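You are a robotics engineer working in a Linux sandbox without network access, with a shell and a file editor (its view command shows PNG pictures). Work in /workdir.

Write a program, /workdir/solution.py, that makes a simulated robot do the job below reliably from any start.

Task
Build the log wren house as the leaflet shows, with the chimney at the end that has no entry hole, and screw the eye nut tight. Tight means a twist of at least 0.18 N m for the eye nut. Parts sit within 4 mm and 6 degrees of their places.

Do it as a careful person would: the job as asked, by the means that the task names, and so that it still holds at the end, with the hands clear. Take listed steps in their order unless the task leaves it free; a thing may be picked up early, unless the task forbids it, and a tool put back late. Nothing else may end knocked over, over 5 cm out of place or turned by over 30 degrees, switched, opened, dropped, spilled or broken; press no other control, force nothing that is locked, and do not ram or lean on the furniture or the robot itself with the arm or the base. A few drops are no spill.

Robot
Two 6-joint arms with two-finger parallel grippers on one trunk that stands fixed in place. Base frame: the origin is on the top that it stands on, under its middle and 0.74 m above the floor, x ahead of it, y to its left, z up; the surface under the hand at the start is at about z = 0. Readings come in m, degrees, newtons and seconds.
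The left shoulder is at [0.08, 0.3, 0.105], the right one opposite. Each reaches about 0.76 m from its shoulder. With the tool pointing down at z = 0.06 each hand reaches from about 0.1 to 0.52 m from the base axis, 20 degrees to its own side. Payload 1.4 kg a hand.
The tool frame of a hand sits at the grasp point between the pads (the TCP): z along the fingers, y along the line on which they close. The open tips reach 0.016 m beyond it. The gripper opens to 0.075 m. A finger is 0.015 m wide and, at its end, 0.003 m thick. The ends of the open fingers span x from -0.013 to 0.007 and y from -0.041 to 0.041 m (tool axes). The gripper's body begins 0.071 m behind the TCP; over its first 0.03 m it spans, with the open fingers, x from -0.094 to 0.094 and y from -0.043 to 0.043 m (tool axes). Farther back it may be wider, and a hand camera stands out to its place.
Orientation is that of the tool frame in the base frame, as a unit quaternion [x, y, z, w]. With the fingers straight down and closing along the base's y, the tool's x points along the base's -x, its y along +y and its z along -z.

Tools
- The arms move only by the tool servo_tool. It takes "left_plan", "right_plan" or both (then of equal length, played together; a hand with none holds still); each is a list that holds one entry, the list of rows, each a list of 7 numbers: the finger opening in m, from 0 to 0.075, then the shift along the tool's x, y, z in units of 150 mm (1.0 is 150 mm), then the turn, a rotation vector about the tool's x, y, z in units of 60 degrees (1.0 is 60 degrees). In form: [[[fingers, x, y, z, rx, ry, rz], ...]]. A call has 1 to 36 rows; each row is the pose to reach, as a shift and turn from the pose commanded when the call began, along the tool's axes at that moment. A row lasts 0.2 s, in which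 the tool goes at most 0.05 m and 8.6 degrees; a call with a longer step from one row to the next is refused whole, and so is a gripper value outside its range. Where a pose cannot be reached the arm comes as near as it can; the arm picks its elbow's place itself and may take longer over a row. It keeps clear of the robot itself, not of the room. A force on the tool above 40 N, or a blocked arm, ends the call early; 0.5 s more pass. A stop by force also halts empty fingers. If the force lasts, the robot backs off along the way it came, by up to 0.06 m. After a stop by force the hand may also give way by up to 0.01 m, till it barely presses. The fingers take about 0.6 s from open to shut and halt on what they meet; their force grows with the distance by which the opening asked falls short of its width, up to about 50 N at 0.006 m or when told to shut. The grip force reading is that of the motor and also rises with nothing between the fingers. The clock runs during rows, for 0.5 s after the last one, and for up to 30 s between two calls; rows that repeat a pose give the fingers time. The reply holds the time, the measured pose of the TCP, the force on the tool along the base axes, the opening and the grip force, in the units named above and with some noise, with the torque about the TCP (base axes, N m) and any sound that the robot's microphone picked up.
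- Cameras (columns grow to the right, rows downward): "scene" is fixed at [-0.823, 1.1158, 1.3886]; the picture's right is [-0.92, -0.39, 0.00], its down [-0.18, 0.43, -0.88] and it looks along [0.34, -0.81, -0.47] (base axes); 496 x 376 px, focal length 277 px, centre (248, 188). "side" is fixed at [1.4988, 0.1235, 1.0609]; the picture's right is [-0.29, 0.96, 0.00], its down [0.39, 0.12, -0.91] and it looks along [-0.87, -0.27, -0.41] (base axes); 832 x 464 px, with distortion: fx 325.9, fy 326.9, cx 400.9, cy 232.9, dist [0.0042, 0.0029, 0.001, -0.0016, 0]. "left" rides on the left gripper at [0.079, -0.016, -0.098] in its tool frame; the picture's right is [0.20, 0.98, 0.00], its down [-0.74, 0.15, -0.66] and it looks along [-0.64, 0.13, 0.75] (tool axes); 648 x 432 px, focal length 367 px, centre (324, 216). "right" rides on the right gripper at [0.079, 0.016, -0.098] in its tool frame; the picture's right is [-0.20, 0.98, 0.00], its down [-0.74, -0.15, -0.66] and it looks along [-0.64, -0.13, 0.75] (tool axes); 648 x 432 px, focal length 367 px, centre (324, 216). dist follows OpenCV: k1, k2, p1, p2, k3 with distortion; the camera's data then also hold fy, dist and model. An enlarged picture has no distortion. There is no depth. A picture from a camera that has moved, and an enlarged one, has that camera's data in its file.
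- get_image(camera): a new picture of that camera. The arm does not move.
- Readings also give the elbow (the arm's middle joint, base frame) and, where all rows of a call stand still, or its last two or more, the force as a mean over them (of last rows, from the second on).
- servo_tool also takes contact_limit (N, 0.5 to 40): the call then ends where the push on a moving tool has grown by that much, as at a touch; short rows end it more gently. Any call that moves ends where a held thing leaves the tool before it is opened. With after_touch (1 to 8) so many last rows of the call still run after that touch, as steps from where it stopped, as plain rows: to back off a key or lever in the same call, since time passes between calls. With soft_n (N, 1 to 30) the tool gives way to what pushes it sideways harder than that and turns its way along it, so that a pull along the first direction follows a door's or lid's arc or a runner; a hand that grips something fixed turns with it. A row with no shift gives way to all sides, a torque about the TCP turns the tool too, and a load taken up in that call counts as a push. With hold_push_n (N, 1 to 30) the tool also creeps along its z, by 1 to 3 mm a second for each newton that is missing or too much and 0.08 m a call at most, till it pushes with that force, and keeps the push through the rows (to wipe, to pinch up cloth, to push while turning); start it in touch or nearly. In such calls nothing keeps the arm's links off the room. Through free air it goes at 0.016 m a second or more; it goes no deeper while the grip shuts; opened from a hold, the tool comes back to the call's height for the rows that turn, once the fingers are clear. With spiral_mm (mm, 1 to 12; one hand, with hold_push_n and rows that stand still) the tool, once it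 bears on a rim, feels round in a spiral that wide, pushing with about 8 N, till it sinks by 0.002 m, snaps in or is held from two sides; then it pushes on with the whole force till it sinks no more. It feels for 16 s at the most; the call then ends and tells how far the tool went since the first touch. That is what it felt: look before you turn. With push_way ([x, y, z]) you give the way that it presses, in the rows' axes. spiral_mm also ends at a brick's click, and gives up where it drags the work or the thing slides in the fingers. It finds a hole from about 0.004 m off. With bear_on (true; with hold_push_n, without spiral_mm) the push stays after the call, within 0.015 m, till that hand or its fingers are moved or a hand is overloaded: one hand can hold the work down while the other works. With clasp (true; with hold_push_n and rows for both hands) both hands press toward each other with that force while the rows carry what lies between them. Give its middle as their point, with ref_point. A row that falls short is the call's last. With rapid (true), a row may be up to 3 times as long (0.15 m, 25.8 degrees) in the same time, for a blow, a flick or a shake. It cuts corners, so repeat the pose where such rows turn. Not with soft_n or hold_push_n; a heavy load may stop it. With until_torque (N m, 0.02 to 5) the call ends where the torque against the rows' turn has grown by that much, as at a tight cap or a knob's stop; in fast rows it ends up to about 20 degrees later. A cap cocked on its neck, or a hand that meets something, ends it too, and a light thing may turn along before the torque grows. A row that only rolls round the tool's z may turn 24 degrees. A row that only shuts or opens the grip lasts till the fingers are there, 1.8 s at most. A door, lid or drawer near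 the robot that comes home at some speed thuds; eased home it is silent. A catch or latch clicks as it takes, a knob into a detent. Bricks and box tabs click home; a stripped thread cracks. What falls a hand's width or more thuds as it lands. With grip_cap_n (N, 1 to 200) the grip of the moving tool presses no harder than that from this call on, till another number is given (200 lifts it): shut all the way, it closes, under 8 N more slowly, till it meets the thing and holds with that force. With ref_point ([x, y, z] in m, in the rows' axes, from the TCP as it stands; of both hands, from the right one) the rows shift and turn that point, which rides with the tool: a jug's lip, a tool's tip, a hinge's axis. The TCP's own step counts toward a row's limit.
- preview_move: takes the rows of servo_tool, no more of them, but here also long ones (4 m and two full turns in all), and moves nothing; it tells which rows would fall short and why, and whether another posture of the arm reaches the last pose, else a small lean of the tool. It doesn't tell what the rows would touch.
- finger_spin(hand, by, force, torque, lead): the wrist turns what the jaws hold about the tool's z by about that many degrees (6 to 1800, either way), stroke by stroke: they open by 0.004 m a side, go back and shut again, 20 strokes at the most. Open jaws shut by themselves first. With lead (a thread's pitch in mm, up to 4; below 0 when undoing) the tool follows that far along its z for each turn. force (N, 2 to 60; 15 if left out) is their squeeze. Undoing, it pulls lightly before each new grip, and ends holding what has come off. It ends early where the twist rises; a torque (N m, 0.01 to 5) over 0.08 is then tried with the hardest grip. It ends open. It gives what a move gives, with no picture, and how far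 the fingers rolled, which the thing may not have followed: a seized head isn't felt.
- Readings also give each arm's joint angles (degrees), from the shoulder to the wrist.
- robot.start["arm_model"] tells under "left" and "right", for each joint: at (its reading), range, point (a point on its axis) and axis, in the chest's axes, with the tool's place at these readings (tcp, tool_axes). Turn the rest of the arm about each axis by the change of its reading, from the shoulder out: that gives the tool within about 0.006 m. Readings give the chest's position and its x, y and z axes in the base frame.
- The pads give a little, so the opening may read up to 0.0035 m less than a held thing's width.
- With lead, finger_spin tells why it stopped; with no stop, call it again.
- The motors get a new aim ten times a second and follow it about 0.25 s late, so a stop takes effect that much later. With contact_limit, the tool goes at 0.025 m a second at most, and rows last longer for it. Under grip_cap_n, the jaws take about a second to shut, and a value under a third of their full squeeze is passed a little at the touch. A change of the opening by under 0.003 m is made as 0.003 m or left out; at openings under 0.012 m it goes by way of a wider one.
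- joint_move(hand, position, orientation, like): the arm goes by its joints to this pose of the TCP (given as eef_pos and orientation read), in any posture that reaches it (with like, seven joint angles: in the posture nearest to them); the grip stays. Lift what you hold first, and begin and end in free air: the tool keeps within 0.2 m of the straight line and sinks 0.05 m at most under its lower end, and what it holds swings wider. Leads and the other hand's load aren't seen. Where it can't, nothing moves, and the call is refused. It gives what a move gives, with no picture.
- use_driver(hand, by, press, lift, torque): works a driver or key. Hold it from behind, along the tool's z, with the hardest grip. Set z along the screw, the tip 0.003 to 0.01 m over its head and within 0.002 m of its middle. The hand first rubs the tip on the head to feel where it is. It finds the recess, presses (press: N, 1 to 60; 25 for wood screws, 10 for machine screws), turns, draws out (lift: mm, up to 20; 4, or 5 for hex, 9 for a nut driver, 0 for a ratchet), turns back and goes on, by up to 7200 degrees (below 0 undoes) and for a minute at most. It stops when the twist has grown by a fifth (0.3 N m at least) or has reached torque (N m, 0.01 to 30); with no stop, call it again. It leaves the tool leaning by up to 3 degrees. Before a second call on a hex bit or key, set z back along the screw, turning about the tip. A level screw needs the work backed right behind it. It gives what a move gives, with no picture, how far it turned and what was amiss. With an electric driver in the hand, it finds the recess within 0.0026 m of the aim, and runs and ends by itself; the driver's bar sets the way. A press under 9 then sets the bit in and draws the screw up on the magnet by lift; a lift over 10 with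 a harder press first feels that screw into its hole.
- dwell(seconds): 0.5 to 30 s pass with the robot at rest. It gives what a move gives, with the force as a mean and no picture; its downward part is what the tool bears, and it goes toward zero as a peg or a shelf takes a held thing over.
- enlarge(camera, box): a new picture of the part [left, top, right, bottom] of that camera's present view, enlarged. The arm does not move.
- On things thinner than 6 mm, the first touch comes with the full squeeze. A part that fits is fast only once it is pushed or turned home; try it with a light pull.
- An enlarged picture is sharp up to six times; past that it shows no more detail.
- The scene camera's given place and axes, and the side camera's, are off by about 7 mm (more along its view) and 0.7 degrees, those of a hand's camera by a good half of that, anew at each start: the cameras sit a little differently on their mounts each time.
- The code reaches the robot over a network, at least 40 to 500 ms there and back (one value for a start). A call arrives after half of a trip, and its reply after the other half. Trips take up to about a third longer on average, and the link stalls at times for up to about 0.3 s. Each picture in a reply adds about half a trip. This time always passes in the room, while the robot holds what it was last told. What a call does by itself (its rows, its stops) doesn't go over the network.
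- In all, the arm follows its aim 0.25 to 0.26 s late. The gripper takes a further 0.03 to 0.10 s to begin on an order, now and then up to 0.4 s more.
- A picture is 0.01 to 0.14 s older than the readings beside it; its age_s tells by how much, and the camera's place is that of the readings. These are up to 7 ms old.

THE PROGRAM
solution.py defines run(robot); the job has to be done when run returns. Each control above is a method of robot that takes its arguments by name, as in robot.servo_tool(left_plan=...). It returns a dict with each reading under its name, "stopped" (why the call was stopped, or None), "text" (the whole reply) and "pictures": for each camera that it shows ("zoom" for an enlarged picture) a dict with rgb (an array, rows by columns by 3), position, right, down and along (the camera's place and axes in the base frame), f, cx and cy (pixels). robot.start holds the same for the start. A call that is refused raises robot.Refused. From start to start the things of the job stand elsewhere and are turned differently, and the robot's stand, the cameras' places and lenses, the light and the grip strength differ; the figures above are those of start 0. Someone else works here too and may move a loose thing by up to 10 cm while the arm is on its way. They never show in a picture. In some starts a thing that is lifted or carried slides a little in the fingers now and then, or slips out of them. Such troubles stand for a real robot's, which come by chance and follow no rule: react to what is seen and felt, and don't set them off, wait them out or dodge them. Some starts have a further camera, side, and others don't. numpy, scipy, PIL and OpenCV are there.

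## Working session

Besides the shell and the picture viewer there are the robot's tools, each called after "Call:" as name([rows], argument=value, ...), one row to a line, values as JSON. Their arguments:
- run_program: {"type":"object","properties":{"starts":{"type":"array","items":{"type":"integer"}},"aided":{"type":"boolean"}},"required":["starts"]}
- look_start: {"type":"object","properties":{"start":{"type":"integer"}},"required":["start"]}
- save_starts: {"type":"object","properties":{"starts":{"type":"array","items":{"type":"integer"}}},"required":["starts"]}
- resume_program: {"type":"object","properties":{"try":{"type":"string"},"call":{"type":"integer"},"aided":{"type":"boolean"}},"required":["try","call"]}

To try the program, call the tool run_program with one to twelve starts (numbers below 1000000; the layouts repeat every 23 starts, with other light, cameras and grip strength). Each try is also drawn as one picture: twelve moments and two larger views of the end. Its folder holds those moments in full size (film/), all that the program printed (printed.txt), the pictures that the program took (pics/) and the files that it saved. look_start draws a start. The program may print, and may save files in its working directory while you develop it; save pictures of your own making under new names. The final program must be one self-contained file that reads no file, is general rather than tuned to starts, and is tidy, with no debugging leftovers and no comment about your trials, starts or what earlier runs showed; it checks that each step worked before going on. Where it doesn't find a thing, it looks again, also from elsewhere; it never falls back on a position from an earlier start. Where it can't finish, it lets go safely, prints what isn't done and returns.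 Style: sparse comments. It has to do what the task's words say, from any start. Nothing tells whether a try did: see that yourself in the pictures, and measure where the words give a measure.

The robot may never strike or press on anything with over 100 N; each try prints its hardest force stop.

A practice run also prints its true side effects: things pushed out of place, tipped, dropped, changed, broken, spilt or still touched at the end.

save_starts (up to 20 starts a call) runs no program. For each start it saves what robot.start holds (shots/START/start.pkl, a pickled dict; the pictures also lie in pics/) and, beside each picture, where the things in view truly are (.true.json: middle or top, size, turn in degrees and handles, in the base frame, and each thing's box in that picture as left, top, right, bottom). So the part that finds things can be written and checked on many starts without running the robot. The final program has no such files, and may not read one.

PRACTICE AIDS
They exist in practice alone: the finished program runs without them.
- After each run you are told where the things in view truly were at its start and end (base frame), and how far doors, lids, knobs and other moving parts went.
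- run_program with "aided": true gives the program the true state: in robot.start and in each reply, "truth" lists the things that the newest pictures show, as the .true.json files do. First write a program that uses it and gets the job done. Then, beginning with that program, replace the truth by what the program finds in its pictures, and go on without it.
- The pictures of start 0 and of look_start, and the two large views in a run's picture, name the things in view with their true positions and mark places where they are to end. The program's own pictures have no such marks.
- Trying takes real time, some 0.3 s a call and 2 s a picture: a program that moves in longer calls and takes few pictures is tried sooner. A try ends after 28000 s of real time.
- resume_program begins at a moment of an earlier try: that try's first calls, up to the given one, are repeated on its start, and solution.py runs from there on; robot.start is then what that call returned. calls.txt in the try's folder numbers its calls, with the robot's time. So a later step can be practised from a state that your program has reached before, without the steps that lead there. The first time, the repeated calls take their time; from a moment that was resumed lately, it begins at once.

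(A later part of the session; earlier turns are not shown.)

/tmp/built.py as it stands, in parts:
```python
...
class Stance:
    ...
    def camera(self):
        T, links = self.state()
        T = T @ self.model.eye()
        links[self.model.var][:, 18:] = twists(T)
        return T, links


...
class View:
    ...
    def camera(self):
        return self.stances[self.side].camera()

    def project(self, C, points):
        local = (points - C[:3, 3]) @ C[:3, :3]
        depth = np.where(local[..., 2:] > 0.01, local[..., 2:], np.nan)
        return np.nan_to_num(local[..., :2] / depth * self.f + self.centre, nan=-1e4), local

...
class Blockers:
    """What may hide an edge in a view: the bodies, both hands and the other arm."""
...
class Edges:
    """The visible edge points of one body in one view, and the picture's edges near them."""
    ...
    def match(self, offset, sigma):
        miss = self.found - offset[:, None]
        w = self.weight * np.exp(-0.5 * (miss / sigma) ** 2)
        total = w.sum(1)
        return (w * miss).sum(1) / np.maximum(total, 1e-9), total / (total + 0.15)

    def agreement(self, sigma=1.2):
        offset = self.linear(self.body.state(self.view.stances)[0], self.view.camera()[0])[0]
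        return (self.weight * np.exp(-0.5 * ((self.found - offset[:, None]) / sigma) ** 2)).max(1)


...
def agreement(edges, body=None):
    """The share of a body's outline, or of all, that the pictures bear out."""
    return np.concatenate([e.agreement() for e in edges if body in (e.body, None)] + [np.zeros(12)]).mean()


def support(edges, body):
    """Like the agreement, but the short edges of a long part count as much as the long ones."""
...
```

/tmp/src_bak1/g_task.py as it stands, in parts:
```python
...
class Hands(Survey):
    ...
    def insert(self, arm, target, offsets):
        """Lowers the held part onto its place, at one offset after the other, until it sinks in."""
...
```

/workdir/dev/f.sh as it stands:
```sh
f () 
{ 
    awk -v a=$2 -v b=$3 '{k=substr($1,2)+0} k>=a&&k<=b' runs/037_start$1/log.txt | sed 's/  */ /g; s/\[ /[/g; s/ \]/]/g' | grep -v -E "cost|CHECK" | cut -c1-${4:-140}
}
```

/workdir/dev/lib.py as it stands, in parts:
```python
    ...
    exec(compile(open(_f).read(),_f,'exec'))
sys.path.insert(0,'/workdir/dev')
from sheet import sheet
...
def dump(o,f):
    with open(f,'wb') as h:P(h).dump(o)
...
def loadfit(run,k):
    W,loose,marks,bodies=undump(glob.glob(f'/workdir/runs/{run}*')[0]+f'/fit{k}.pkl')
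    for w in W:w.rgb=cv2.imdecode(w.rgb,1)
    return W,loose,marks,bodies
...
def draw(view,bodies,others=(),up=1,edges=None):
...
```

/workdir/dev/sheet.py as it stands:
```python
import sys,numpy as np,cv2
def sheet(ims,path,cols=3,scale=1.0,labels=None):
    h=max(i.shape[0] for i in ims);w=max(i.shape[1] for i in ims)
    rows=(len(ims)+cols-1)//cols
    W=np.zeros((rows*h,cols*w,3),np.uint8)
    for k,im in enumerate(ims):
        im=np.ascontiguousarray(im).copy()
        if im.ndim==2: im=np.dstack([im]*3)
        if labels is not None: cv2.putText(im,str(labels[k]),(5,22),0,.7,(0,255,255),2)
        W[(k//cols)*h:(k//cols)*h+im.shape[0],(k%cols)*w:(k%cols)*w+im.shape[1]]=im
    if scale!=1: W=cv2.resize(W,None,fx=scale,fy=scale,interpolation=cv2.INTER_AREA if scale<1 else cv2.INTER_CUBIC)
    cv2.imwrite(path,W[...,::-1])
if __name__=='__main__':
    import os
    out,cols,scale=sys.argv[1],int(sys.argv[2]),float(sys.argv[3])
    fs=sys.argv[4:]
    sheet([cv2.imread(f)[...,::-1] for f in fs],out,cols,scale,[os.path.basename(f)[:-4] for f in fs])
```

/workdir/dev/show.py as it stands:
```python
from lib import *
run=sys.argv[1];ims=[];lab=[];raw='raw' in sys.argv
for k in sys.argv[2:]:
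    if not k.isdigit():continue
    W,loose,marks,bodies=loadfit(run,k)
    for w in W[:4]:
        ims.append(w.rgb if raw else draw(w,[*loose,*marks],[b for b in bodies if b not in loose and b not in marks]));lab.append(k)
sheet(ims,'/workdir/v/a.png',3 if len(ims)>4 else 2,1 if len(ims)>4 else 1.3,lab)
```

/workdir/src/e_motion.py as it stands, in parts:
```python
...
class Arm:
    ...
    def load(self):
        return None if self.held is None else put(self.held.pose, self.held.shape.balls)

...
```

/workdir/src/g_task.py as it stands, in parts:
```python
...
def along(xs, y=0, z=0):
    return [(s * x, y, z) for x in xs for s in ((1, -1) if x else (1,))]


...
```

```bash
cd /workdir; python dev/show.py 037_start51 597 606 607 626; source dev/f.sh; f 51 641 723 110| grep -E "peck|down|PLAN|misfit|SETB"
```

```text
[646 1245s] peck [-0.13 -0.01 18.19] [0.15 -0.38 0.46] [0.13 -0.62 -0.61 0.64 0.04 -0.43]
[652 1257s] peck [2.17 1.75 18.22] [0.48 -0.97 -0.28] [0.2 -0.32 -0.67 0.08 -0.61 0.21]
[657 1267s] peck [1.78 -1.71 18.43] [-0.03 -1.14 -0.46] [0.12 -0.69 -0.34 0.28 -1.05 -0.02]
[664 1280s] peck [0.74 0.74 17.95] [0.63 -0.78 0.34] [0.03 -0.88 -0.07 -0.24 0.05 -0.39]
[670 1292s] peck [2.11 -0.07 18.47] [0.35 -1.21 -0.44] [0.13 -0.61 -0.36 -0.04 -0.88 0.11]
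[677 1306s] peck [1.31 -0.97 18.3] [0.18 -0.59 -0.38] [-0.06 -0.42 -0.78 0.72 -0.45 0.11]
[682 1316s] peck [0.76 1.08 18.18] [0.67 -0.73 0.47] [0. -0.84 -0.18 -0.24 0.2 -0.5]
[683 1319s] SETBACK the ridge would not go in
[700 1350s] misfit [1.57 0.28 0.72 1.57 1.19 0.36] [0.29 -0.19 -0.47]
[700 1350s] misfit [1.49 0.93 0.39 1.49 0.93 0.72] [0.14 0.17 0.]
[700 1350s] misfit [0.17 1.26 0.1 0.17 1.1 0.12] [-0.82 0.01 0.08]
[700 1350s] misfit [0.28 -1.37 1.04 0.28 -1.36 0.84] [0.29 -0.11 -0.01]
[700 1350s] PLAN 16 ridge [0.23 -0.33 0.] right [-2.4 0. 18.65] lean 28.00 roll 0.00 [336.91 -73.42 150.76] [4
[716 1381s] peck [0.03 0.09 11.61] [-0.03 0.24 0.05] [0.08 0.14 -0.13 0.21 0.12 0.09]
[717 1383s] down [-0.65 -0.39 -0.47]
[719 1383s] misfit [-0.51 -1.23 0.6 -0.51 -0.95 0.6] [-0.13 0. -0.15]
[723 1389s] misfit [-0.33 -0.88 0.03 -0.33 -0.58 0.36] [-0.76 0.17 -0.16]
[723 1389s] PLAN 17 chimney [0.2 0.03 -0.] right [-0. -3.2 28.31] lean 35.00 roll 0.00 [394.51 -73.7 169.87] [
```

View /workdir/v/a.png

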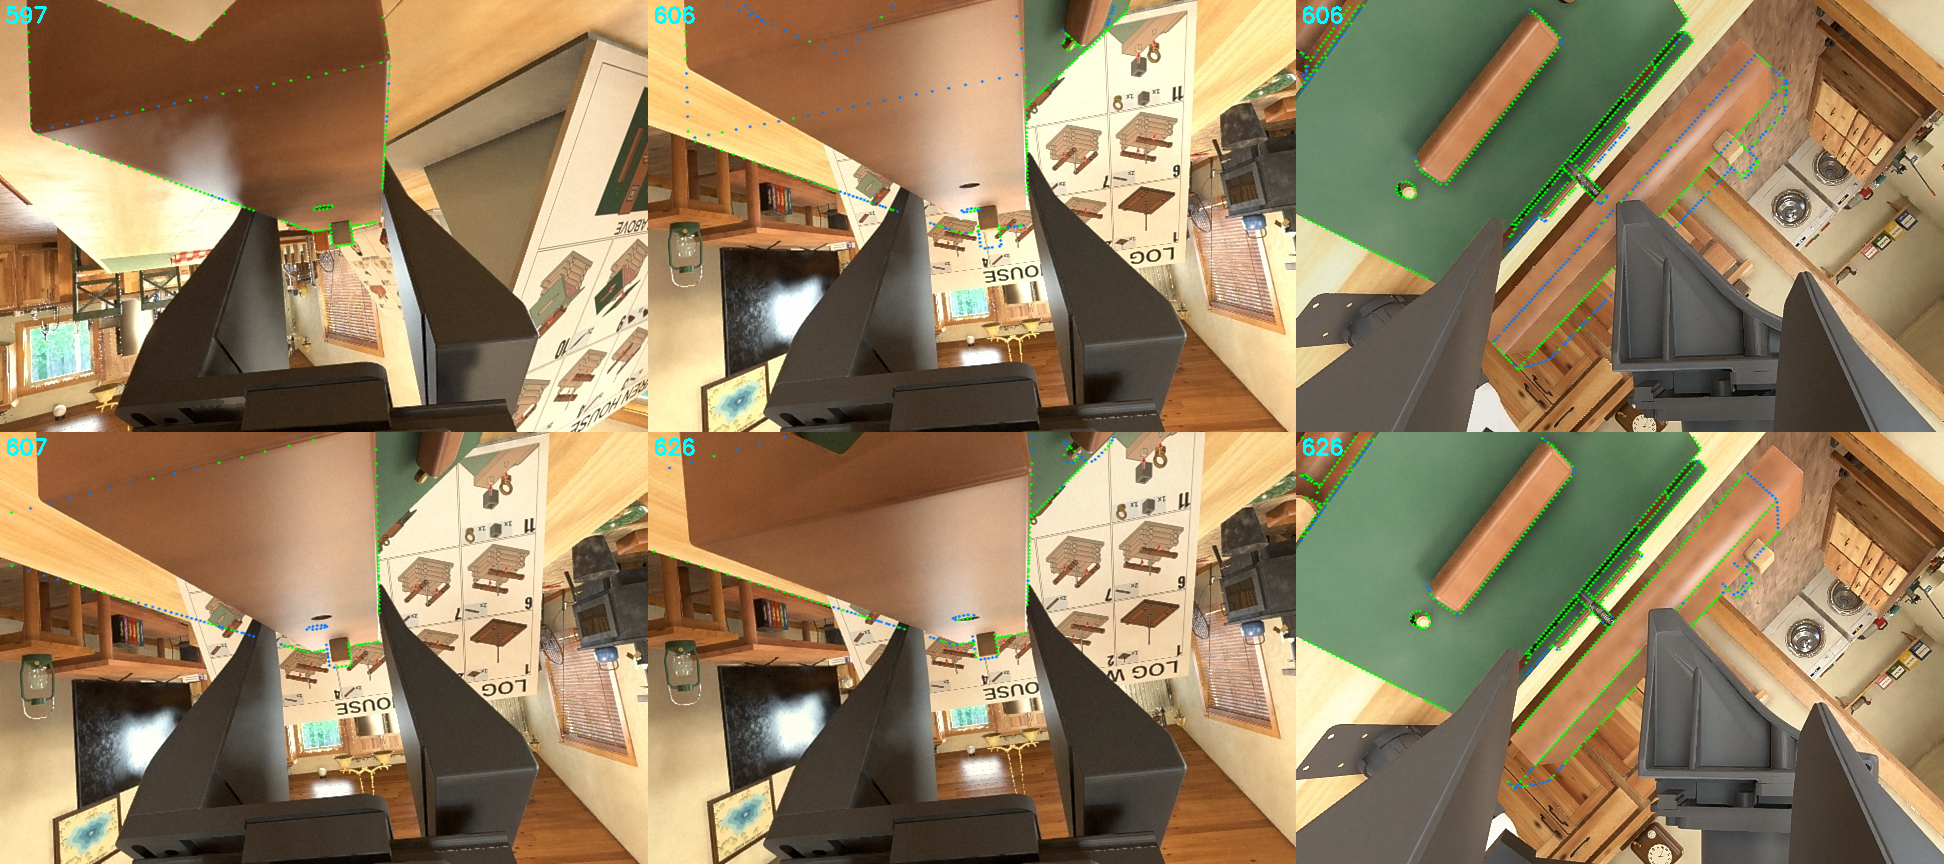

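```bash
cd /workdir/dev; cat > /tmp/n2.py <<'EOF'
import sys;sys.path.insert(0,'/workdir/dev')
from lib import *
ims=[];lab=[]
for run,k in [('037_start48',749),('037_start48',773),('037_start48',852),('037_start48',955),('037_start48',1181),('037_start65',581),('037_start51',783),('033_start31',572)]:
    W,loose,marks,bodies=loadfit(run,k);w=W[1];base=marks[1]
    uv,l=w.project(w.camera()[0],put(base.pose,np.array([[0,0,.18]])));s=w.f/l[0,2]*1e-3;u,v=uv[0];h=int(17*s)
    up=3;im=draw(w,[*loose,*marks],[b for b in bodies if b not in loose and b not in marks],up=up)
    im=cv2.getRectSubPix(im,(2*h*up,2*h*up),(u*up,v*up));ims.append(cv2.resize(im,(430,430),interpolation=cv2.INTER_AREA));lab.append(f'{run[-2:]} {k}')
sheet(ims,'/workdir/v/a.png',4,1,lab)
EOF
python /tmp/n2.py
```

```text
(no output)
```

View /workdir/v/a.png

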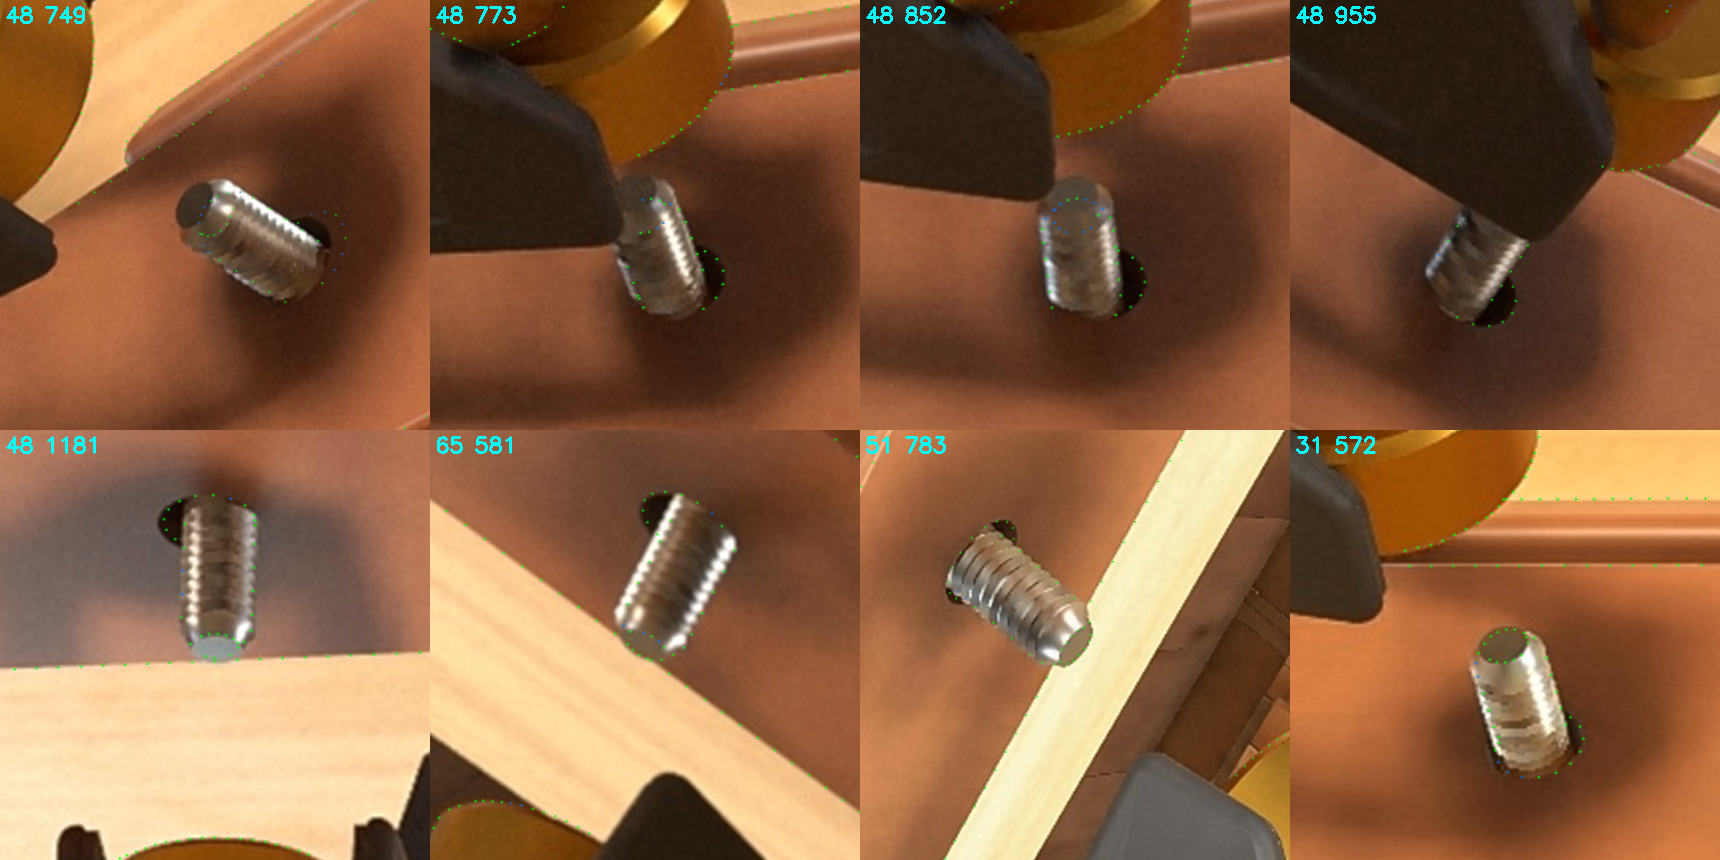

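```bash
cd /workdir/dev; cat > t51.py <<'EOF'
from lib import *
import re,collections
part=int(sys.argv[1]);rows=[]
for d in sorted(glob.glob('/workdir/runs/03[37]*'))[part::2]:
    run=d.split('/')[-1];seen=0
    for l in open(d+'/log.txt'):
        m=re.match(r'\[(\d+) .*\]  fit (\w+) ',l)
        if 'PLAN' in l or 'DETOUR' in l:seen=0
        if not m or (run.endswith('54') and int(m[1])>720):continue
        if not('marks' in l or 'd=[0. 0. 0.] [0. 0. 0.] |\n' in l) or seen>=2:continue
        W,loose,marks,bodies=loadfit(run,m[1])
        if not loose or loose[0].holder is None:continue
        seen+=1;b=loose[0];o=[x for x in bodies if x is not b]
        E=[e for e in (Edges(w,b,Blockers(w,[b,*o]),1.2*MM) for w in W) if e.count>3]
        short=sum((np.abs(b.shape.along[e.index]@b.shape.long)<=.7).sum() for e in E)
        rows.append((run,int(m[1]),b.kind,len(W),agreement(E,b),support(E,b),short))
pickle.dump(rows,open(f'/tmp/held{part}.pkl','wb'))
EOF
python t51.py 0 & python t51.py 1; wait; python - <<'EOF'
import pickle,collections,numpy as np
R=pickle.load(open('/tmp/held0.pkl','rb'))+pickle.load(open('/tmp/held1.pkl','rb'));by=collections.defaultdict(list)
for r in R:by[r[2].replace('entry','plain'),r[3]].append(r)
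for k,v in sorted(by.items()):
    a=np.array([r[4:] for r in v]);print(k,len(v),'agr',np.percentile(a[:,0],[0,10,50]).round(2),'sup',np.percentile(a[:,1],[0,10,50,90]).round(2),'short',np.percentile(a[:,2],[0,10,50]).round(),[(r[0][-2:],r[1],round(float(r[5]),2)) for r in sorted(v,key=lambda r:r[5])[:4]])
EOF
```

```text
('chimney', 1) 16 agr [0.65 0.66 0.73] sup [0.56 0.6  0.71 0.79] short [39. 56. 78.] [('31', 521, 0.56), ('49', 509, 0.58), ('49', 539, 0.61), ('31', 525, 0.64)]
('chimney', 2) 9 agr [0.64 0.64 0.7 ] sup [0.62 0.63 0.7  0.76] short [ 96.  99. 118.] [('29', 584, 0.62), ('51', 737, 0.63), ('31', 546, 0.68), ('48', 1152, 0.69)]
('log', 1) 152 agr [0.63 0.7  0.78] sup [0.62 0.71 0.78 0.84] short [32. 69. 78.] [('32', 333, 0.62), ('32', 279, 0.64), ('24', 246, 0.66), ('29', 285, 0.67)]
('log', 2) 143 agr [0.55 0.67 0.72] sup [0.56 0.67 0.73 0.78] short [ 77. 152. 179.] [('32', 342, 0.56), ('32', 288, 0.56), ('29', 93, 0.59), ('29', 294, 0.61)]
('nut', 1) 27 agr [0.53 0.67 0.72] sup [0.38 0.47 0.67 0.75] short [44. 55. 60.] [('48', 703, 0.38), ('48', 709, 0.39), ('63', 624, 0.44), ('32', 632, 0.49)]
('nut', 2) 11 agr [0.54 0.62 0.73] sup [0.55 0.62 0.73 0.76] short [ 53.  69. 110.] [('48', 955, 0.55), ('65', 581, 0.62), ('49', 594, 0.63), ('29', 607, 0.68)]
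('plain', 1) 26 agr [0.69 0.77 0.84] sup [0.65 0.78 0.84 0.87] short [20. 24. 27.] [('54', 646, 0.65), ('54', 642, 0.66), ('49', 402, 0.77), ('31', 419, 0.78)]
('plain', 2) 22 agr [0.74 0.74 0.79] sup [0.75 0.76 0.8  0.83] short [ 89.  93. 113.] [('65', 411, 0.75), ('48', 492, 0.75), ('29', 452, 0.76), ('49', 411, 0.76)]
('ridge', 1) 23 agr [0.62 0.65 0.76] sup [0.5  0.64 0.77 0.84] short [12. 26. 56.] [('65', 482, 0.5), ('29', 550, 0.61), ('48', 1071, 0.63), ('51', 597, 0.65)]
('ridge', 2) 12 agr [0.37 0.51 0.79] sup [0.34 0.51 0.77 0.85] short [ 89.  92. 150.] [('51', 606, 0.34), ('65', 490, 0.48), ('49', 490, 0.73), ('26', 523, 0.74)]
('roof', 1) 24 agr [0.6  0.77 0.81] sup [0.44 0.58 0.67 0.74] short [27. 28. 32.] [('54', 417, 0.44), ('48', 1089, 0.52), ('28', 451, 0.58), ('63', 523, 0.58)]
('roof', 2) 23 agr [0.55 0.74 0.79] sup [0.49 0.66 0.73 0.77] short [72. 74. 84.] [('54', 423, 0.49), ('48', 1095, 0.64), ('32', 488, 0.66), ('31', 447, 0.67)]
```

```bash
cd /workdir; ls; wc -l src/*; cat solution.py; ls runs | tail -10
```

```text
dev
pics
runs
shots
snap
solution.py
src
start0
v
   159 src/a_geo.py
   256 src/b_shapes.py
   343 src/c_vision.py
   159 src/d_detect.py
   282 src/e_motion.py
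    66 src/f_look.py
   249 src/f_survey.py
   314 src/g_task.py
   399 src/h_house.py
  2227 total
import sys,os;sys.path.insert(0,'/workdir/dev');os.environ['SRC']='/workdir/snap/a37'
import lib
from lib import *
def run(robot):
    begin(robot)
    try:
        lib.run(robot)
    except Exception: say(traceback.format_exc())
036_start39
036_start40
036_start41
036_start42
037_start48
037_start49
037_start51
037_start54
037_start63
037_start65
```

```bash
cd /workdir; cat src/a_geo.py src/b_shapes.py
```

```text
"""Builds the log wren house with two arms, guided by their hand cameras."""
import contextlib
import copy
import itertools
import math
from functools import partial

import cv2
import numpy as np
from scipy.linalg import block_diag
from scipy.spatial import ConvexHull
from scipy.spatial.transform import Rotation

MM = 0.001
DEG = math.pi / 180
EX, EY, EZ = np.eye(3)
DOWN = np.diag([-1.0, 1.0, -1.0])


# ---------------------------------------------------------------- geometry

def rot(v):
    return cv2.Rodrigues(np.array(v, float))[0]


def rotvec(R):
    return Rotation.from_matrix(R[:3, :3]).as_rotvec()


def about(axis, angle):
    """Rotation about a coordinate axis, for one angle or a stack of them."""
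    c, s = np.cos(angle), np.sin(angle)
    R, i, j = np.zeros(np.shape(angle) + (3, 3)), (axis + 1) % 3, (axis + 2) % 3
    R[..., axis, axis], R[..., i, i], R[..., j, j], R[..., j, i], R[..., i, j] = 1, c, c, s, -s
    return R


def frame(R=np.eye(3), t=(0, 0, 0)):
    T = np.zeros(np.broadcast_shapes(np.shape(R)[:-2], np.shape(t)[:-1]) + (4, 4))
    T[..., :3, :3], T[..., :3, 3], T[..., 3, 3] = R, t, 1
    return T


def shift(*t):
    return frame(t=t if len(t) == 3 else t[0])


def turn(v):
    return frame(rot(v))


def inv(T):
    return frame(T[:3, :3].T, -T[:3, :3].T @ T[:3, 3])


def put(T, points):
    """Points moved by a pose; a stack of poses gives a stack of results."""
    t = T[..., :3, 3] if np.ndim(points) == 1 or T.ndim == 2 else T[..., None, :3, 3]
    return np.asarray(points) @ np.swapaxes(T[..., :3, :3], -1, -2) + t


def unit(v):
    v = np.asarray(v, float)
    return v / np.maximum(np.linalg.norm(v, axis=-1, keepdims=True), 1e-12)


def norm(v):
    return np.linalg.norm(v, axis=-1)


def cross(a, b):
    return np.stack([a[..., 1] * b[..., 2] - a[..., 2] * b[..., 1],
                     a[..., 2] * b[..., 0] - a[..., 0] * b[..., 2],
                     a[..., 0] * b[..., 1] - a[..., 1] * b[..., 0]], -1)


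def wrap(a, period=2 * math.pi):
    return (a + period / 2) % period - period / 2


def yaw_of(T):
    return math.atan2(T[1, 0], T[0, 0])


def flat(x, y, yaw, z=0.0):
    return frame(about(2, yaw), np.stack(np.broadcast_arrays(x, y, z), -1))


def blend(A, B, t):
    R = rot(t * rotvec(B[:3, :3] @ A[:3, :3].T)) @ A[:3, :3]
    return frame(R, A[:3, 3] + t * (B[:3, 3] - A[:3, 3]))


def gap(A, B):
    return norm(A[:3, 3] - B[:3, 3]), norm(rotvec(A[:3, :3] @ B[:3, :3].T))


def twists(T):
    """Base-frame twists of small shifts along and turns about the axes of T."""
    R = T[:3, :3]
    return np.block([[R, cross(T[:3, 3], R.T).T], [np.zeros((3, 3)), R]])


# ---------------------------------------------------------------- kinematics

UPPER, FORE, FORE_UP, WRIST = 0.264, 0.245, 0.060, 0.074
TCP_FROM_WRIST = np.array([0.044, 0.0, 0.1662])
TOOL_AHEAD = np.array([[0, 0, 1], [0, 1, 0], [-1, 0, 0]], float)


def joint_limits(side):
    base = (-173, 148) if side > 0 else (-148, 173)
    return np.array([base, (-88, 118), (2, 175), (-88, 88), (-88, 88), (-118, 118)]).T * DEG


def forward(side, q):
    """Tool pose, and a point and the axis of each joint."""
    q = np.moveaxis(q, -1, 0)
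    R1 = about(2, q[0])
    R3 = R1 @ about(1, q[1] + q[2] - math.pi / 2)
    R4 = R3 @ about(1, q[3])
    R5 = R4 @ about(2, q[4])
    R = R5 @ about(0, q[5]) @ TOOL_AHEAD
    p1 = R1[..., 2] * 0.105 + (0.06, 0.3 * side, 0)
    p2 = p1 + R1[..., 0] * 0.02
    p3 = p2 + UPPER * (R1 @ about(1, q[1]))[..., 2]
    p4 = p3 + R3 @ (FORE, 0, FORE_UP)
    p5 = p4 + WRIST * R4[..., 0]
    axes = np.stack([R1[..., 2], R1[..., 1], R1[..., 1], R1[..., 1], R4[..., 2], R5[..., 0]], -2)
    return frame(R, p5 + R @ TCP_FROM_WRIST), np.stack([p1, p2, p3, p4, p5, p5], -2), axes


def inverse(side, T):
    """Joint angles for one tool pose or a stack of them; NaN where out of reach."""
    R = T[..., :3, :3]
    w = T[..., :3, 3] - R @ TCP_FROM_WRIST - (0.06, 0.3 * side, 0.105)
    q1 = np.arctan2(w[..., 1], w[..., 0])
    c, s = np.cos(q1), np.sin(q1)
    out = R[..., 0, 2] * c + R[..., 1, 2] * s
    across = R[..., 1, :] * c[..., None] - R[..., 0, :] * s[..., None]
    pitch = wrap(np.arctan2(-R[..., 2, 2], out) - 1) + 1
    q5 = np.arcsin(np.clip(across[..., 2], -1, 1))
    q6 = np.arctan2(across[..., 0], across[..., 1])
    r = np.hypot(w[..., 0], w[..., 1]) - 0.02 - WRIST * np.cos(pitch)
    z = w[..., 2] + WRIST * np.sin(pitch)
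    d, fore = np.hypot(r, z), math.hypot(FORE, FORE_UP)
    with np.errstate(invalid="ignore"):
        q2 = np.arctan2(r, z) - np.arccos((UPPER ** 2 + d * d - fore ** 2) / (2 * UPPER * d))
        q3 = np.arccos((d * d - UPPER ** 2 - fore ** 2) / (2 * UPPER * fore)) + math.atan2(FORE_UP, FORE)
    return np.stack([q1, q2, q3, pitch - q2 - q3 + math.pi / 2, q5, q6], -1)


def leeway(side, q):
    """Angle left to the nearest joint limit; the elbow is kept off its straight line."""
    low, high = joint_limits(side)
    low[2] = 24 * DEG
    return np.nan_to_num(np.minimum(q - low, high - q).min(-1), nan=-1.0)


# ---------------------------------------------------------------- shapes of the parts

class Shape:
    """Convex pieces and marked lines (mm), sampled along their edges."""

    def __init__(self, pieces, marks=(), step=2.0):
        self.pieces = [np.array(p, float) * MM for p in pieces]
        self.planes, edges = [], []
        for k, V in enumerate(self.pieces):
            hull = ConvexHull(V)
            eq = hull.equations
            self.planes.append(eq[np.unique(eq.round(5) + 0.0, axis=0, return_index=True)[1]])
            for i, corners in enumerate(hull.simplices):
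                for n, j in enumerate(hull.neighbors[i]):
                    if j > i and eq[i, :3] @ eq[j, :3] < 0.99999:
                        edges.append((*V[np.delete(corners, n)], eq[i, :3], eq[j, :3], k))
        for line, normal in marks:
            line = np.array(line, float) * MM
            edges += [(a, b, unit(normal), unit(normal), -1) for a, b in zip(line, line[1:])]
        a, b, n1, n2, owner = map(np.array, zip(*edges))
        count = np.ceil(norm(b - a) / (step * MM) - 1e-6).astype(int)
        e = np.repeat(np.arange(len(a)), count)
        t = np.concatenate([(np.arange(n) + 0.5) / n for n in count])
        points = a[e] + t[:, None] * (b - a)[e]
        keep = np.ones(len(e), bool)
        for k, planes in enumerate(self.planes):
            buried = (points @ planes[:, :3].T + planes[:, 3]).max(1) < 2e-5
            keep &= ~buried | (owner[e] == k) | (owner[e] < 0)
        e = e[keep]
        self.points, self.along, self.n1, self.n2 = points[keep], unit(b - a)[e], n1[e], n2[e]
        self.crease = ((n1 * n2).sum(1) < 0.55)[e] | (owner[e] < 0)
        self.length = (norm(b - a) / count)[e]
        self.corners = np.vstack(self.pieces)
        self.low, self.high = self.corners.min(0), self.corners.max(0)
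        self.middle = (self.low + self.high) / 2
        self.radius, self.long = norm(self.corners - self.middle).max(), np.eye(3)[np.argmax(self.high - self.low)]
        self.balls = self.points[np.unique((self.points / (9 * MM)).round(), axis=0, return_index=True)[1]]
        self.bounds = np.c_[np.r_[np.eye(3), -np.eye(3)], np.r_[-self.high, self.low]]
        random = np.random.default_rng(0)
        run = np.cumsum(self.length * (self.points[:, 2] < 0.08))
        some = np.searchsorted(run, (np.arange(64) + random.random(64)) / 64 * run[-1])
        centres = np.array([p.mean(0) for p in self.pieces])[np.maximum(owner[e][some], 0)]
        skin, outward = self.points[some], unit(self.n1 + self.n2)[some]
        core = skin - 1.2 * MM * outward + (centres - skin) * 0.7 * random.random((64, 1)) ** 3
        self.probes = np.r_[core, skin + 7 * MM * outward]

    def distance(self, points, within):
        """Lower bound of each point's distance, tight for those within the given ones; negative inside."""
        d = np.abs(points - self.middle) - (self.high - self.low) / 2
        d = norm(np.maximum(d, 0)) + np.minimum(d.max(-1), 0)
        near = d < within
        if near.any():
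            exact = np.min([(points[near] @ p[:, :3].T + p[:, 3]).max(-1) for p in self.planes], axis=0)
            d[near] = np.maximum(d[near], exact)
        return d


def box(x, y, z):
    spans = [(-v / 2, v / 2) if np.isscalar(v) else v for v in (x, y, z)]
    return np.array(list(itertools.product(*spans)), float)


def circle(radius, n=16):
    t = np.arange(n + 1) * 2 * math.pi / n
    return radius * np.c_[np.cos(t), np.sin(t)]


def prism(outline, axis, *levels):
    return np.vstack([np.insert(np.array(outline, float), axis, v, axis=1) for v in levels])


def lathe(*rings):
    return np.vstack([prism(circle(r)[:-1], 2, z) for r, z in rings])


def square(side):
    return side / 2 * np.array([(-1, -1), (1, -1), (1, 1), (-1, 1), (-1, -1)])


DIM = dict(
    log_l=80, log_w=10.35, log_h=10.55, log_e=2.42, notch_c=55, notch_w=22.5, floor=5.35,
    base_x=84.65, base_y=84.55, base_z=14.9, sill_z=16.6, sill_c=55, rod_r=2.8, rod_z=180, washer=8,
    cleat_l=59.4, cleat_w=13.7, cleat_z=7.5, cleat_x=85.9, cleat_y=85.9,
    gable_l=79.6, gable_t=10.25, eave=12.4, apex=68.25, gable_n=5.5, gable_c=55, gable_w=22.5,
    peg_s=59.2, peg_r=3.05, peg_l=11.2, entry_z=30.7, entry_r=13.9,
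    roof_l=90, roof_w=52.55, roof_t=5.6, handle_l=79.4, handle_w=13.5, handle_z=21.5, handle_y=0,
    hole_c=55.1, hole_y=0, hole_r=3.9,
    ridge_l=92.7, ridge_w=20.6, ridge_h=19.1, ridge_v=12.6, ridge_f=18.3, ridge_r=3.7, stub_x=58, stub_w=9.7,
    stub_z=31, chimney_w=24.3, chimney_h=33.3, flue=11.2,
    collar_r=10.5, collar_h=10.9, ring_z=26.45, ring_r=13.45, wire=3.1,
    fz0=14, fz1=-12.4, fz2=-38, fz3=-54.6, fx0=6.3, fx4=6.6, fb0=-4.3, fb1=-30.3, fb2=-50, fi0=-0.4, fi4=3.6,
    fo0=2.9, fo1=7.5, fo2=18.1, fo3=25)


def log_pieces(d, bottom=None):
    def outline(z):
        y = d["log_w"] * np.maximum(1 - np.abs(z / d["log_h"]) ** d["log_e"], 0) ** (1 / d["log_e"])
        return np.r_[np.c_[y, z], np.c_[-y, z]]
    half = np.r_[0.45 * d["floor"], d["floor"], d["log_h"] * np.array([0.68, 0.82, 0.92, 0.98, 1.0])]
    z = np.r_[0.0, half, -half] if bottom is None else np.r_[half, bottom]
    full, band = outline(z), outline(z[np.abs(z) <= d["floor"]])
    inner, outer = d["notch_c"] - d["notch_w"] / 2, d["notch_c"] + d["notch_w"] / 2
    pieces, marks, w = [prism(full, 0, -inner, inner)], [], outline(half[1:2])[0, 0]
    for s in (1, -1):
        pieces += [prism(band, 0, s * inner, s * outer), prism(full, 0, s * outer, s * d["log_l"])]
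        for x, up in itertools.product((inner, outer), (1, -1) if bottom is None else (1,)):
            marks.append(([(s * x, -w, up * d["floor"]), (s * x, w, up * d["floor"])], EZ * up))
    return pieces, marks


def base_pieces(d):
    pieces = [box(2 * d["base_x"], 2 * d["base_y"], (0, d["base_z"])),
              lathe((d["rod_r"], d["base_z"]), (d["rod_r"], d["rod_z"] - 1.5), (d["rod_r"] - 1, d["rod_z"]))]
    marks = [(prism(circle(d["washer"]), 2, d["base_z"] + 1), EZ)]
    for s in (1, -1):
        at = np.array([0, s * d["sill_c"], d["sill_z"]])
        sill, lines = log_pieces(d, bottom=d["base_z"] - d["sill_z"])
        pieces += [p + at for p in sill]
        marks += [(line + at, normal) for line, normal in lines]
    return pieces, marks


def plate_pieces(d):
    return base_pieces(d)[0][:1] + cleat_pieces(d)[0], []


def cleat_pieces(d):
    out, z = np.array([0, d["cleat_w"]]), (0, d["cleat_z"])
    return [p for s in (1, -1) for p in (box(s * (d["cleat_x"] + out), d["cleat_l"], z),
                                         box(d["cleat_l"], s * (d["cleat_y"] + out), z))], []


def gable_pieces(d, entry):
    end, n, t = d["gable_l"], d["gable_n"], d["gable_t"]
    inner, outer = d["gable_c"] - d["gable_w"] / 2, d["gable_c"] + d["gable_w"] / 2
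    slope = math.atan2(d["apex"] - d["eave"], end)
    pieces = [prism([(-end, n), (end, n), (end, d["eave"]), (0, d["apex"]), (-end, d["eave"])], 1, -t, t),
              box(2 * inner, 2 * t, (0, n))]
    marks = []
    for s in (1, -1):
        peg = lathe((d["peg_r"], 0), (d["peg_r"], d["peg_l"] - 0.8), (d["peg_r"] - 0.8, d["peg_l"]))
        pieces += [box((s * outer, s * end), 2 * t, (0, n)),
                   (peg + EX * s * d["peg_s"]) @ rot(EY * s * slope).T + EZ * d["apex"]]
        if entry:
            marks.append((prism(circle(d["entry_r"], 24) + (0, d["entry_z"]), 1, s * t), EY * s))
    return pieces, marks


def roof_pieces(d):
    w, z = d["handle_w"] / 2, d["handle_z"]
    section = np.array([(s * y, h) for s in (1, -1) for y, h in ((w, d["roof_t"]), (w, z - 2), (w - 2, z))])
    handle = prism(section + (d["handle_y"], 0), 0, -d["handle_l"] / 2, d["handle_l"] / 2)
    holes = [(prism(circle(d["hole_r"]) + (s * d["hole_c"], d["hole_y"]), 2, d["roof_t"]), EZ) for s in (1, -1)]
    return [box(2 * d["roof_l"], 2 * d["roof_w"], (0, d["roof_t"])), handle], holes


def ridge_pieces(d):
    w, h = d["ridge_w"], d["ridge_h"]
    halves = [prism([(0, d["ridge_v"]), (s * d["ridge_f"], 0), (s * w, 0), (s * w, h), (0, h)],
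                    0, -d["ridge_l"], d["ridge_l"]) for s in (1, -1)]
    stub = box(d["stub_w"], d["stub_w"], (h, d["stub_z"])) + EX * d["stub_x"]
    return halves + [stub], [(prism(circle(d["ridge_r"]), 2, h), EZ)]


def chimney_pieces(d):
    w, h = d["chimney_w"], d["chimney_h"]
    return [box(w, w, (0, h))], [(prism(square(d["flue"]), 2, z), EZ * s) for z, s in ((0, -1), (h, 1))]


def nut_pieces(d):
    r, h = d["collar_r"], d["collar_h"]
    wire = circle(d["wire"], 12)[:-1]
    hoops = [np.c_[c * (d["ring_r"] + wire[:, 0]), wire[:, 1], d["ring_z"] + s * (d["ring_r"] + wire[:, 0])]
             for c, s in circle(1)]
    collar = lathe((r - 0.8, 0), (r, 0.8), (r, h - 0.8), (r - 0.8, h))
    return [collar] + [np.r_[a, b] for a, b in zip(hoops, hoops[1:])], [(prism(circle(3.3), 2, 0), -EZ)]


def finger_pieces(d, side):
    def section(z, back, outer):
        t = (d["fz0"] - z) / 78
        front, inner = d["fx0"] + t * (d["fx4"] - d["fx0"]), d["fi0"] + t * (d["fi4"] - d["fi0"])
        return box((back, front), (side * inner, side * outer), (z, z))
    levels = [section(d["fz0"], d["fb0"], d["fo0"]), section(d["fz1"], d["fb1"], d["fo1"]),
              section(d["fz2"], d["fb2"], d["fo2"]), section(d["fz3"], -94, d["fo3"]), section(-62, -94, d["fo3"])]
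    return [np.r_[a, b] for a, b in zip(levels, levels[1:])], []


def robot_pieces(d):
    mast = [lathe((24, 0), (24, 700)), lathe((58, 0), (58, 22))]
    return mast + [box((-40, 48), (s * 205, s * 395), (0, 5)) + EX * 60 for s in (1, -1)], []


def leaflet_pieces(d, back):
    return [prism([(0, 0), (back, 0), (160, 261), (160, 262)], 1, -210, 210)], []


def unseen_pieces(d):
    """Where things may stand before the table has been looked at."""
    return [box((0, 750), 940, (0, 60)), box((260, 360), 100, (0, 185)), box((570, 800), 600, (0, 270))], []


BUILD = dict(leaflet=lambda d: leaflet_pieces(d, 1), easel=lambda d: leaflet_pieces(d, 300),
             board=lambda d: (roof_pieces(d)[0][:1], []), unseen=unseen_pieces, palm=lambda d: ([box((-95, 10), 128, (-86, -61))], []), stand=robot_pieces,
             finger1=lambda d: finger_pieces(d, 1), finger2=lambda d: finger_pieces(d, -1),
             log=log_pieces, base=base_pieces, plate=plate_pieces, cleats=cleat_pieces, roof=roof_pieces, ridge=ridge_pieces,
             plain=lambda d: gable_pieces(d, False), entry=lambda d: gable_pieces(d, True),
             chimney=chimney_pieces, nut=nut_pieces, site=lambda d: ([box(186, 194, (-10, 170))], []))
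SHAPES = {kind: Shape(*build(DIM), step=1.0 if kind in ("nut", "chimney") else 2.0)
          for kind, build in BUILD.items()}


def finger_balls():
    balls = []
    for z in (14.2, 10, 5, 0, -6, -12, -19, -27, -37, -50):
        back, inner, outer = (np.interp(z, (-55, -38, -12, 14), v) for v in (
            (-94, -52, -30.5, -4.5), (3, 2, 1, 0), (25, 18, 7.5, 3)))
        r = (outer - inner) / 2 + 0.3
        count = int((7 - back) / max(5, 1.6 * r)) + 1
        balls += [(x, (inner + outer) / 2, z, r) for x in np.linspace(back + r, 7 - r, count)]
    return np.array(balls) * MM


FINGER_BALLS = finger_balls()
PALM_BALLS = np.array([(x, y, -74, 14) for x in np.linspace(-84, -3, 6) for y in (-31, -10, 10, 31)]) * MM
WRIST_BALLS = np.array([(-44, 0, z, 31) for z in (-100, -130, -160, -185)] + [(-80, 0, -95, 19), (85, -16, -108, 17)]
                       + [(x, -0.15 * x - 3, 0.1 * x - 118, 7) for x in range(-8, 70, 12)]) * MM


def hand_balls(opening):
    finger = FINGER_BALLS + (0, opening / 2, 0, 0)
    return np.r_[finger, finger * (1, -1, 1, 1), PALM_BALLS]


def guard_gap(side, T, points):
    """How far the hand is from where the robot's own guard halts it before the trunk, a shoulder or its upper arm."""
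    shoulder, elbow = points[:, 1], points[:, 2]
    fixed = np.array([(0, 0, 50), (0, 0, 90), (60, -300 * side, 50), (60, -300 * side, 105)]) * MM
    core = [shoulder - 0.05 * EZ] + [shoulder + t * (elbow - shoulder) for t in (0, 0.15, 0.3, 0.45)]
    core = (np.stack(np.broadcast_arrays(*core, *fixed), 1) - T[:, None, :3, 3]) @ T[:, :3, :3] / MM
    boxes = ((-81, -61, -200), (5, 61, -47)), ((-5, -43, -60), (5, 43, 11))
    gaps = [norm(core - np.clip(core, *b)) for b in boxes] + [norm(core - (81, -16 * side, -108)) - 17]
    return (np.min(gaps, axis=0) - (50, 54, 53, 45, 50, 57, 42, 66, 75)).min(1) * MM


def arm_balls(side, T, points, axes):
    """Centres and radii of balls that cover an arm behind its fingers."""
    shoulder, elbow, wrist, hand = (points[..., k, :] for k in (1, 2, 3, 4))
    motor = hand + 0.062 * axes[..., 4, :]
    links = [(motor, 0.04), (motor + 0.3 * (wrist - hand), 0.042), (wrist, 0.043), (elbow, 0.06)]
    links += [(elbow + t * (wrist - elbow), 0.044) for t in (0.2, 0.4, 0.6, 0.8)]
    links += [(shoulder + t * (elbow - shoulder), 0.05) for t in (0.3, 0.55, 0.8)]
    centres = np.concatenate([put(T, WRIST_BALLS[:, :3] * (1, side, 1)), np.stack([c for c, _ in links], -2)], -2)
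    return centres, np.r_[WRIST_BALLS[:, 3], [r for _, r in links]]
```

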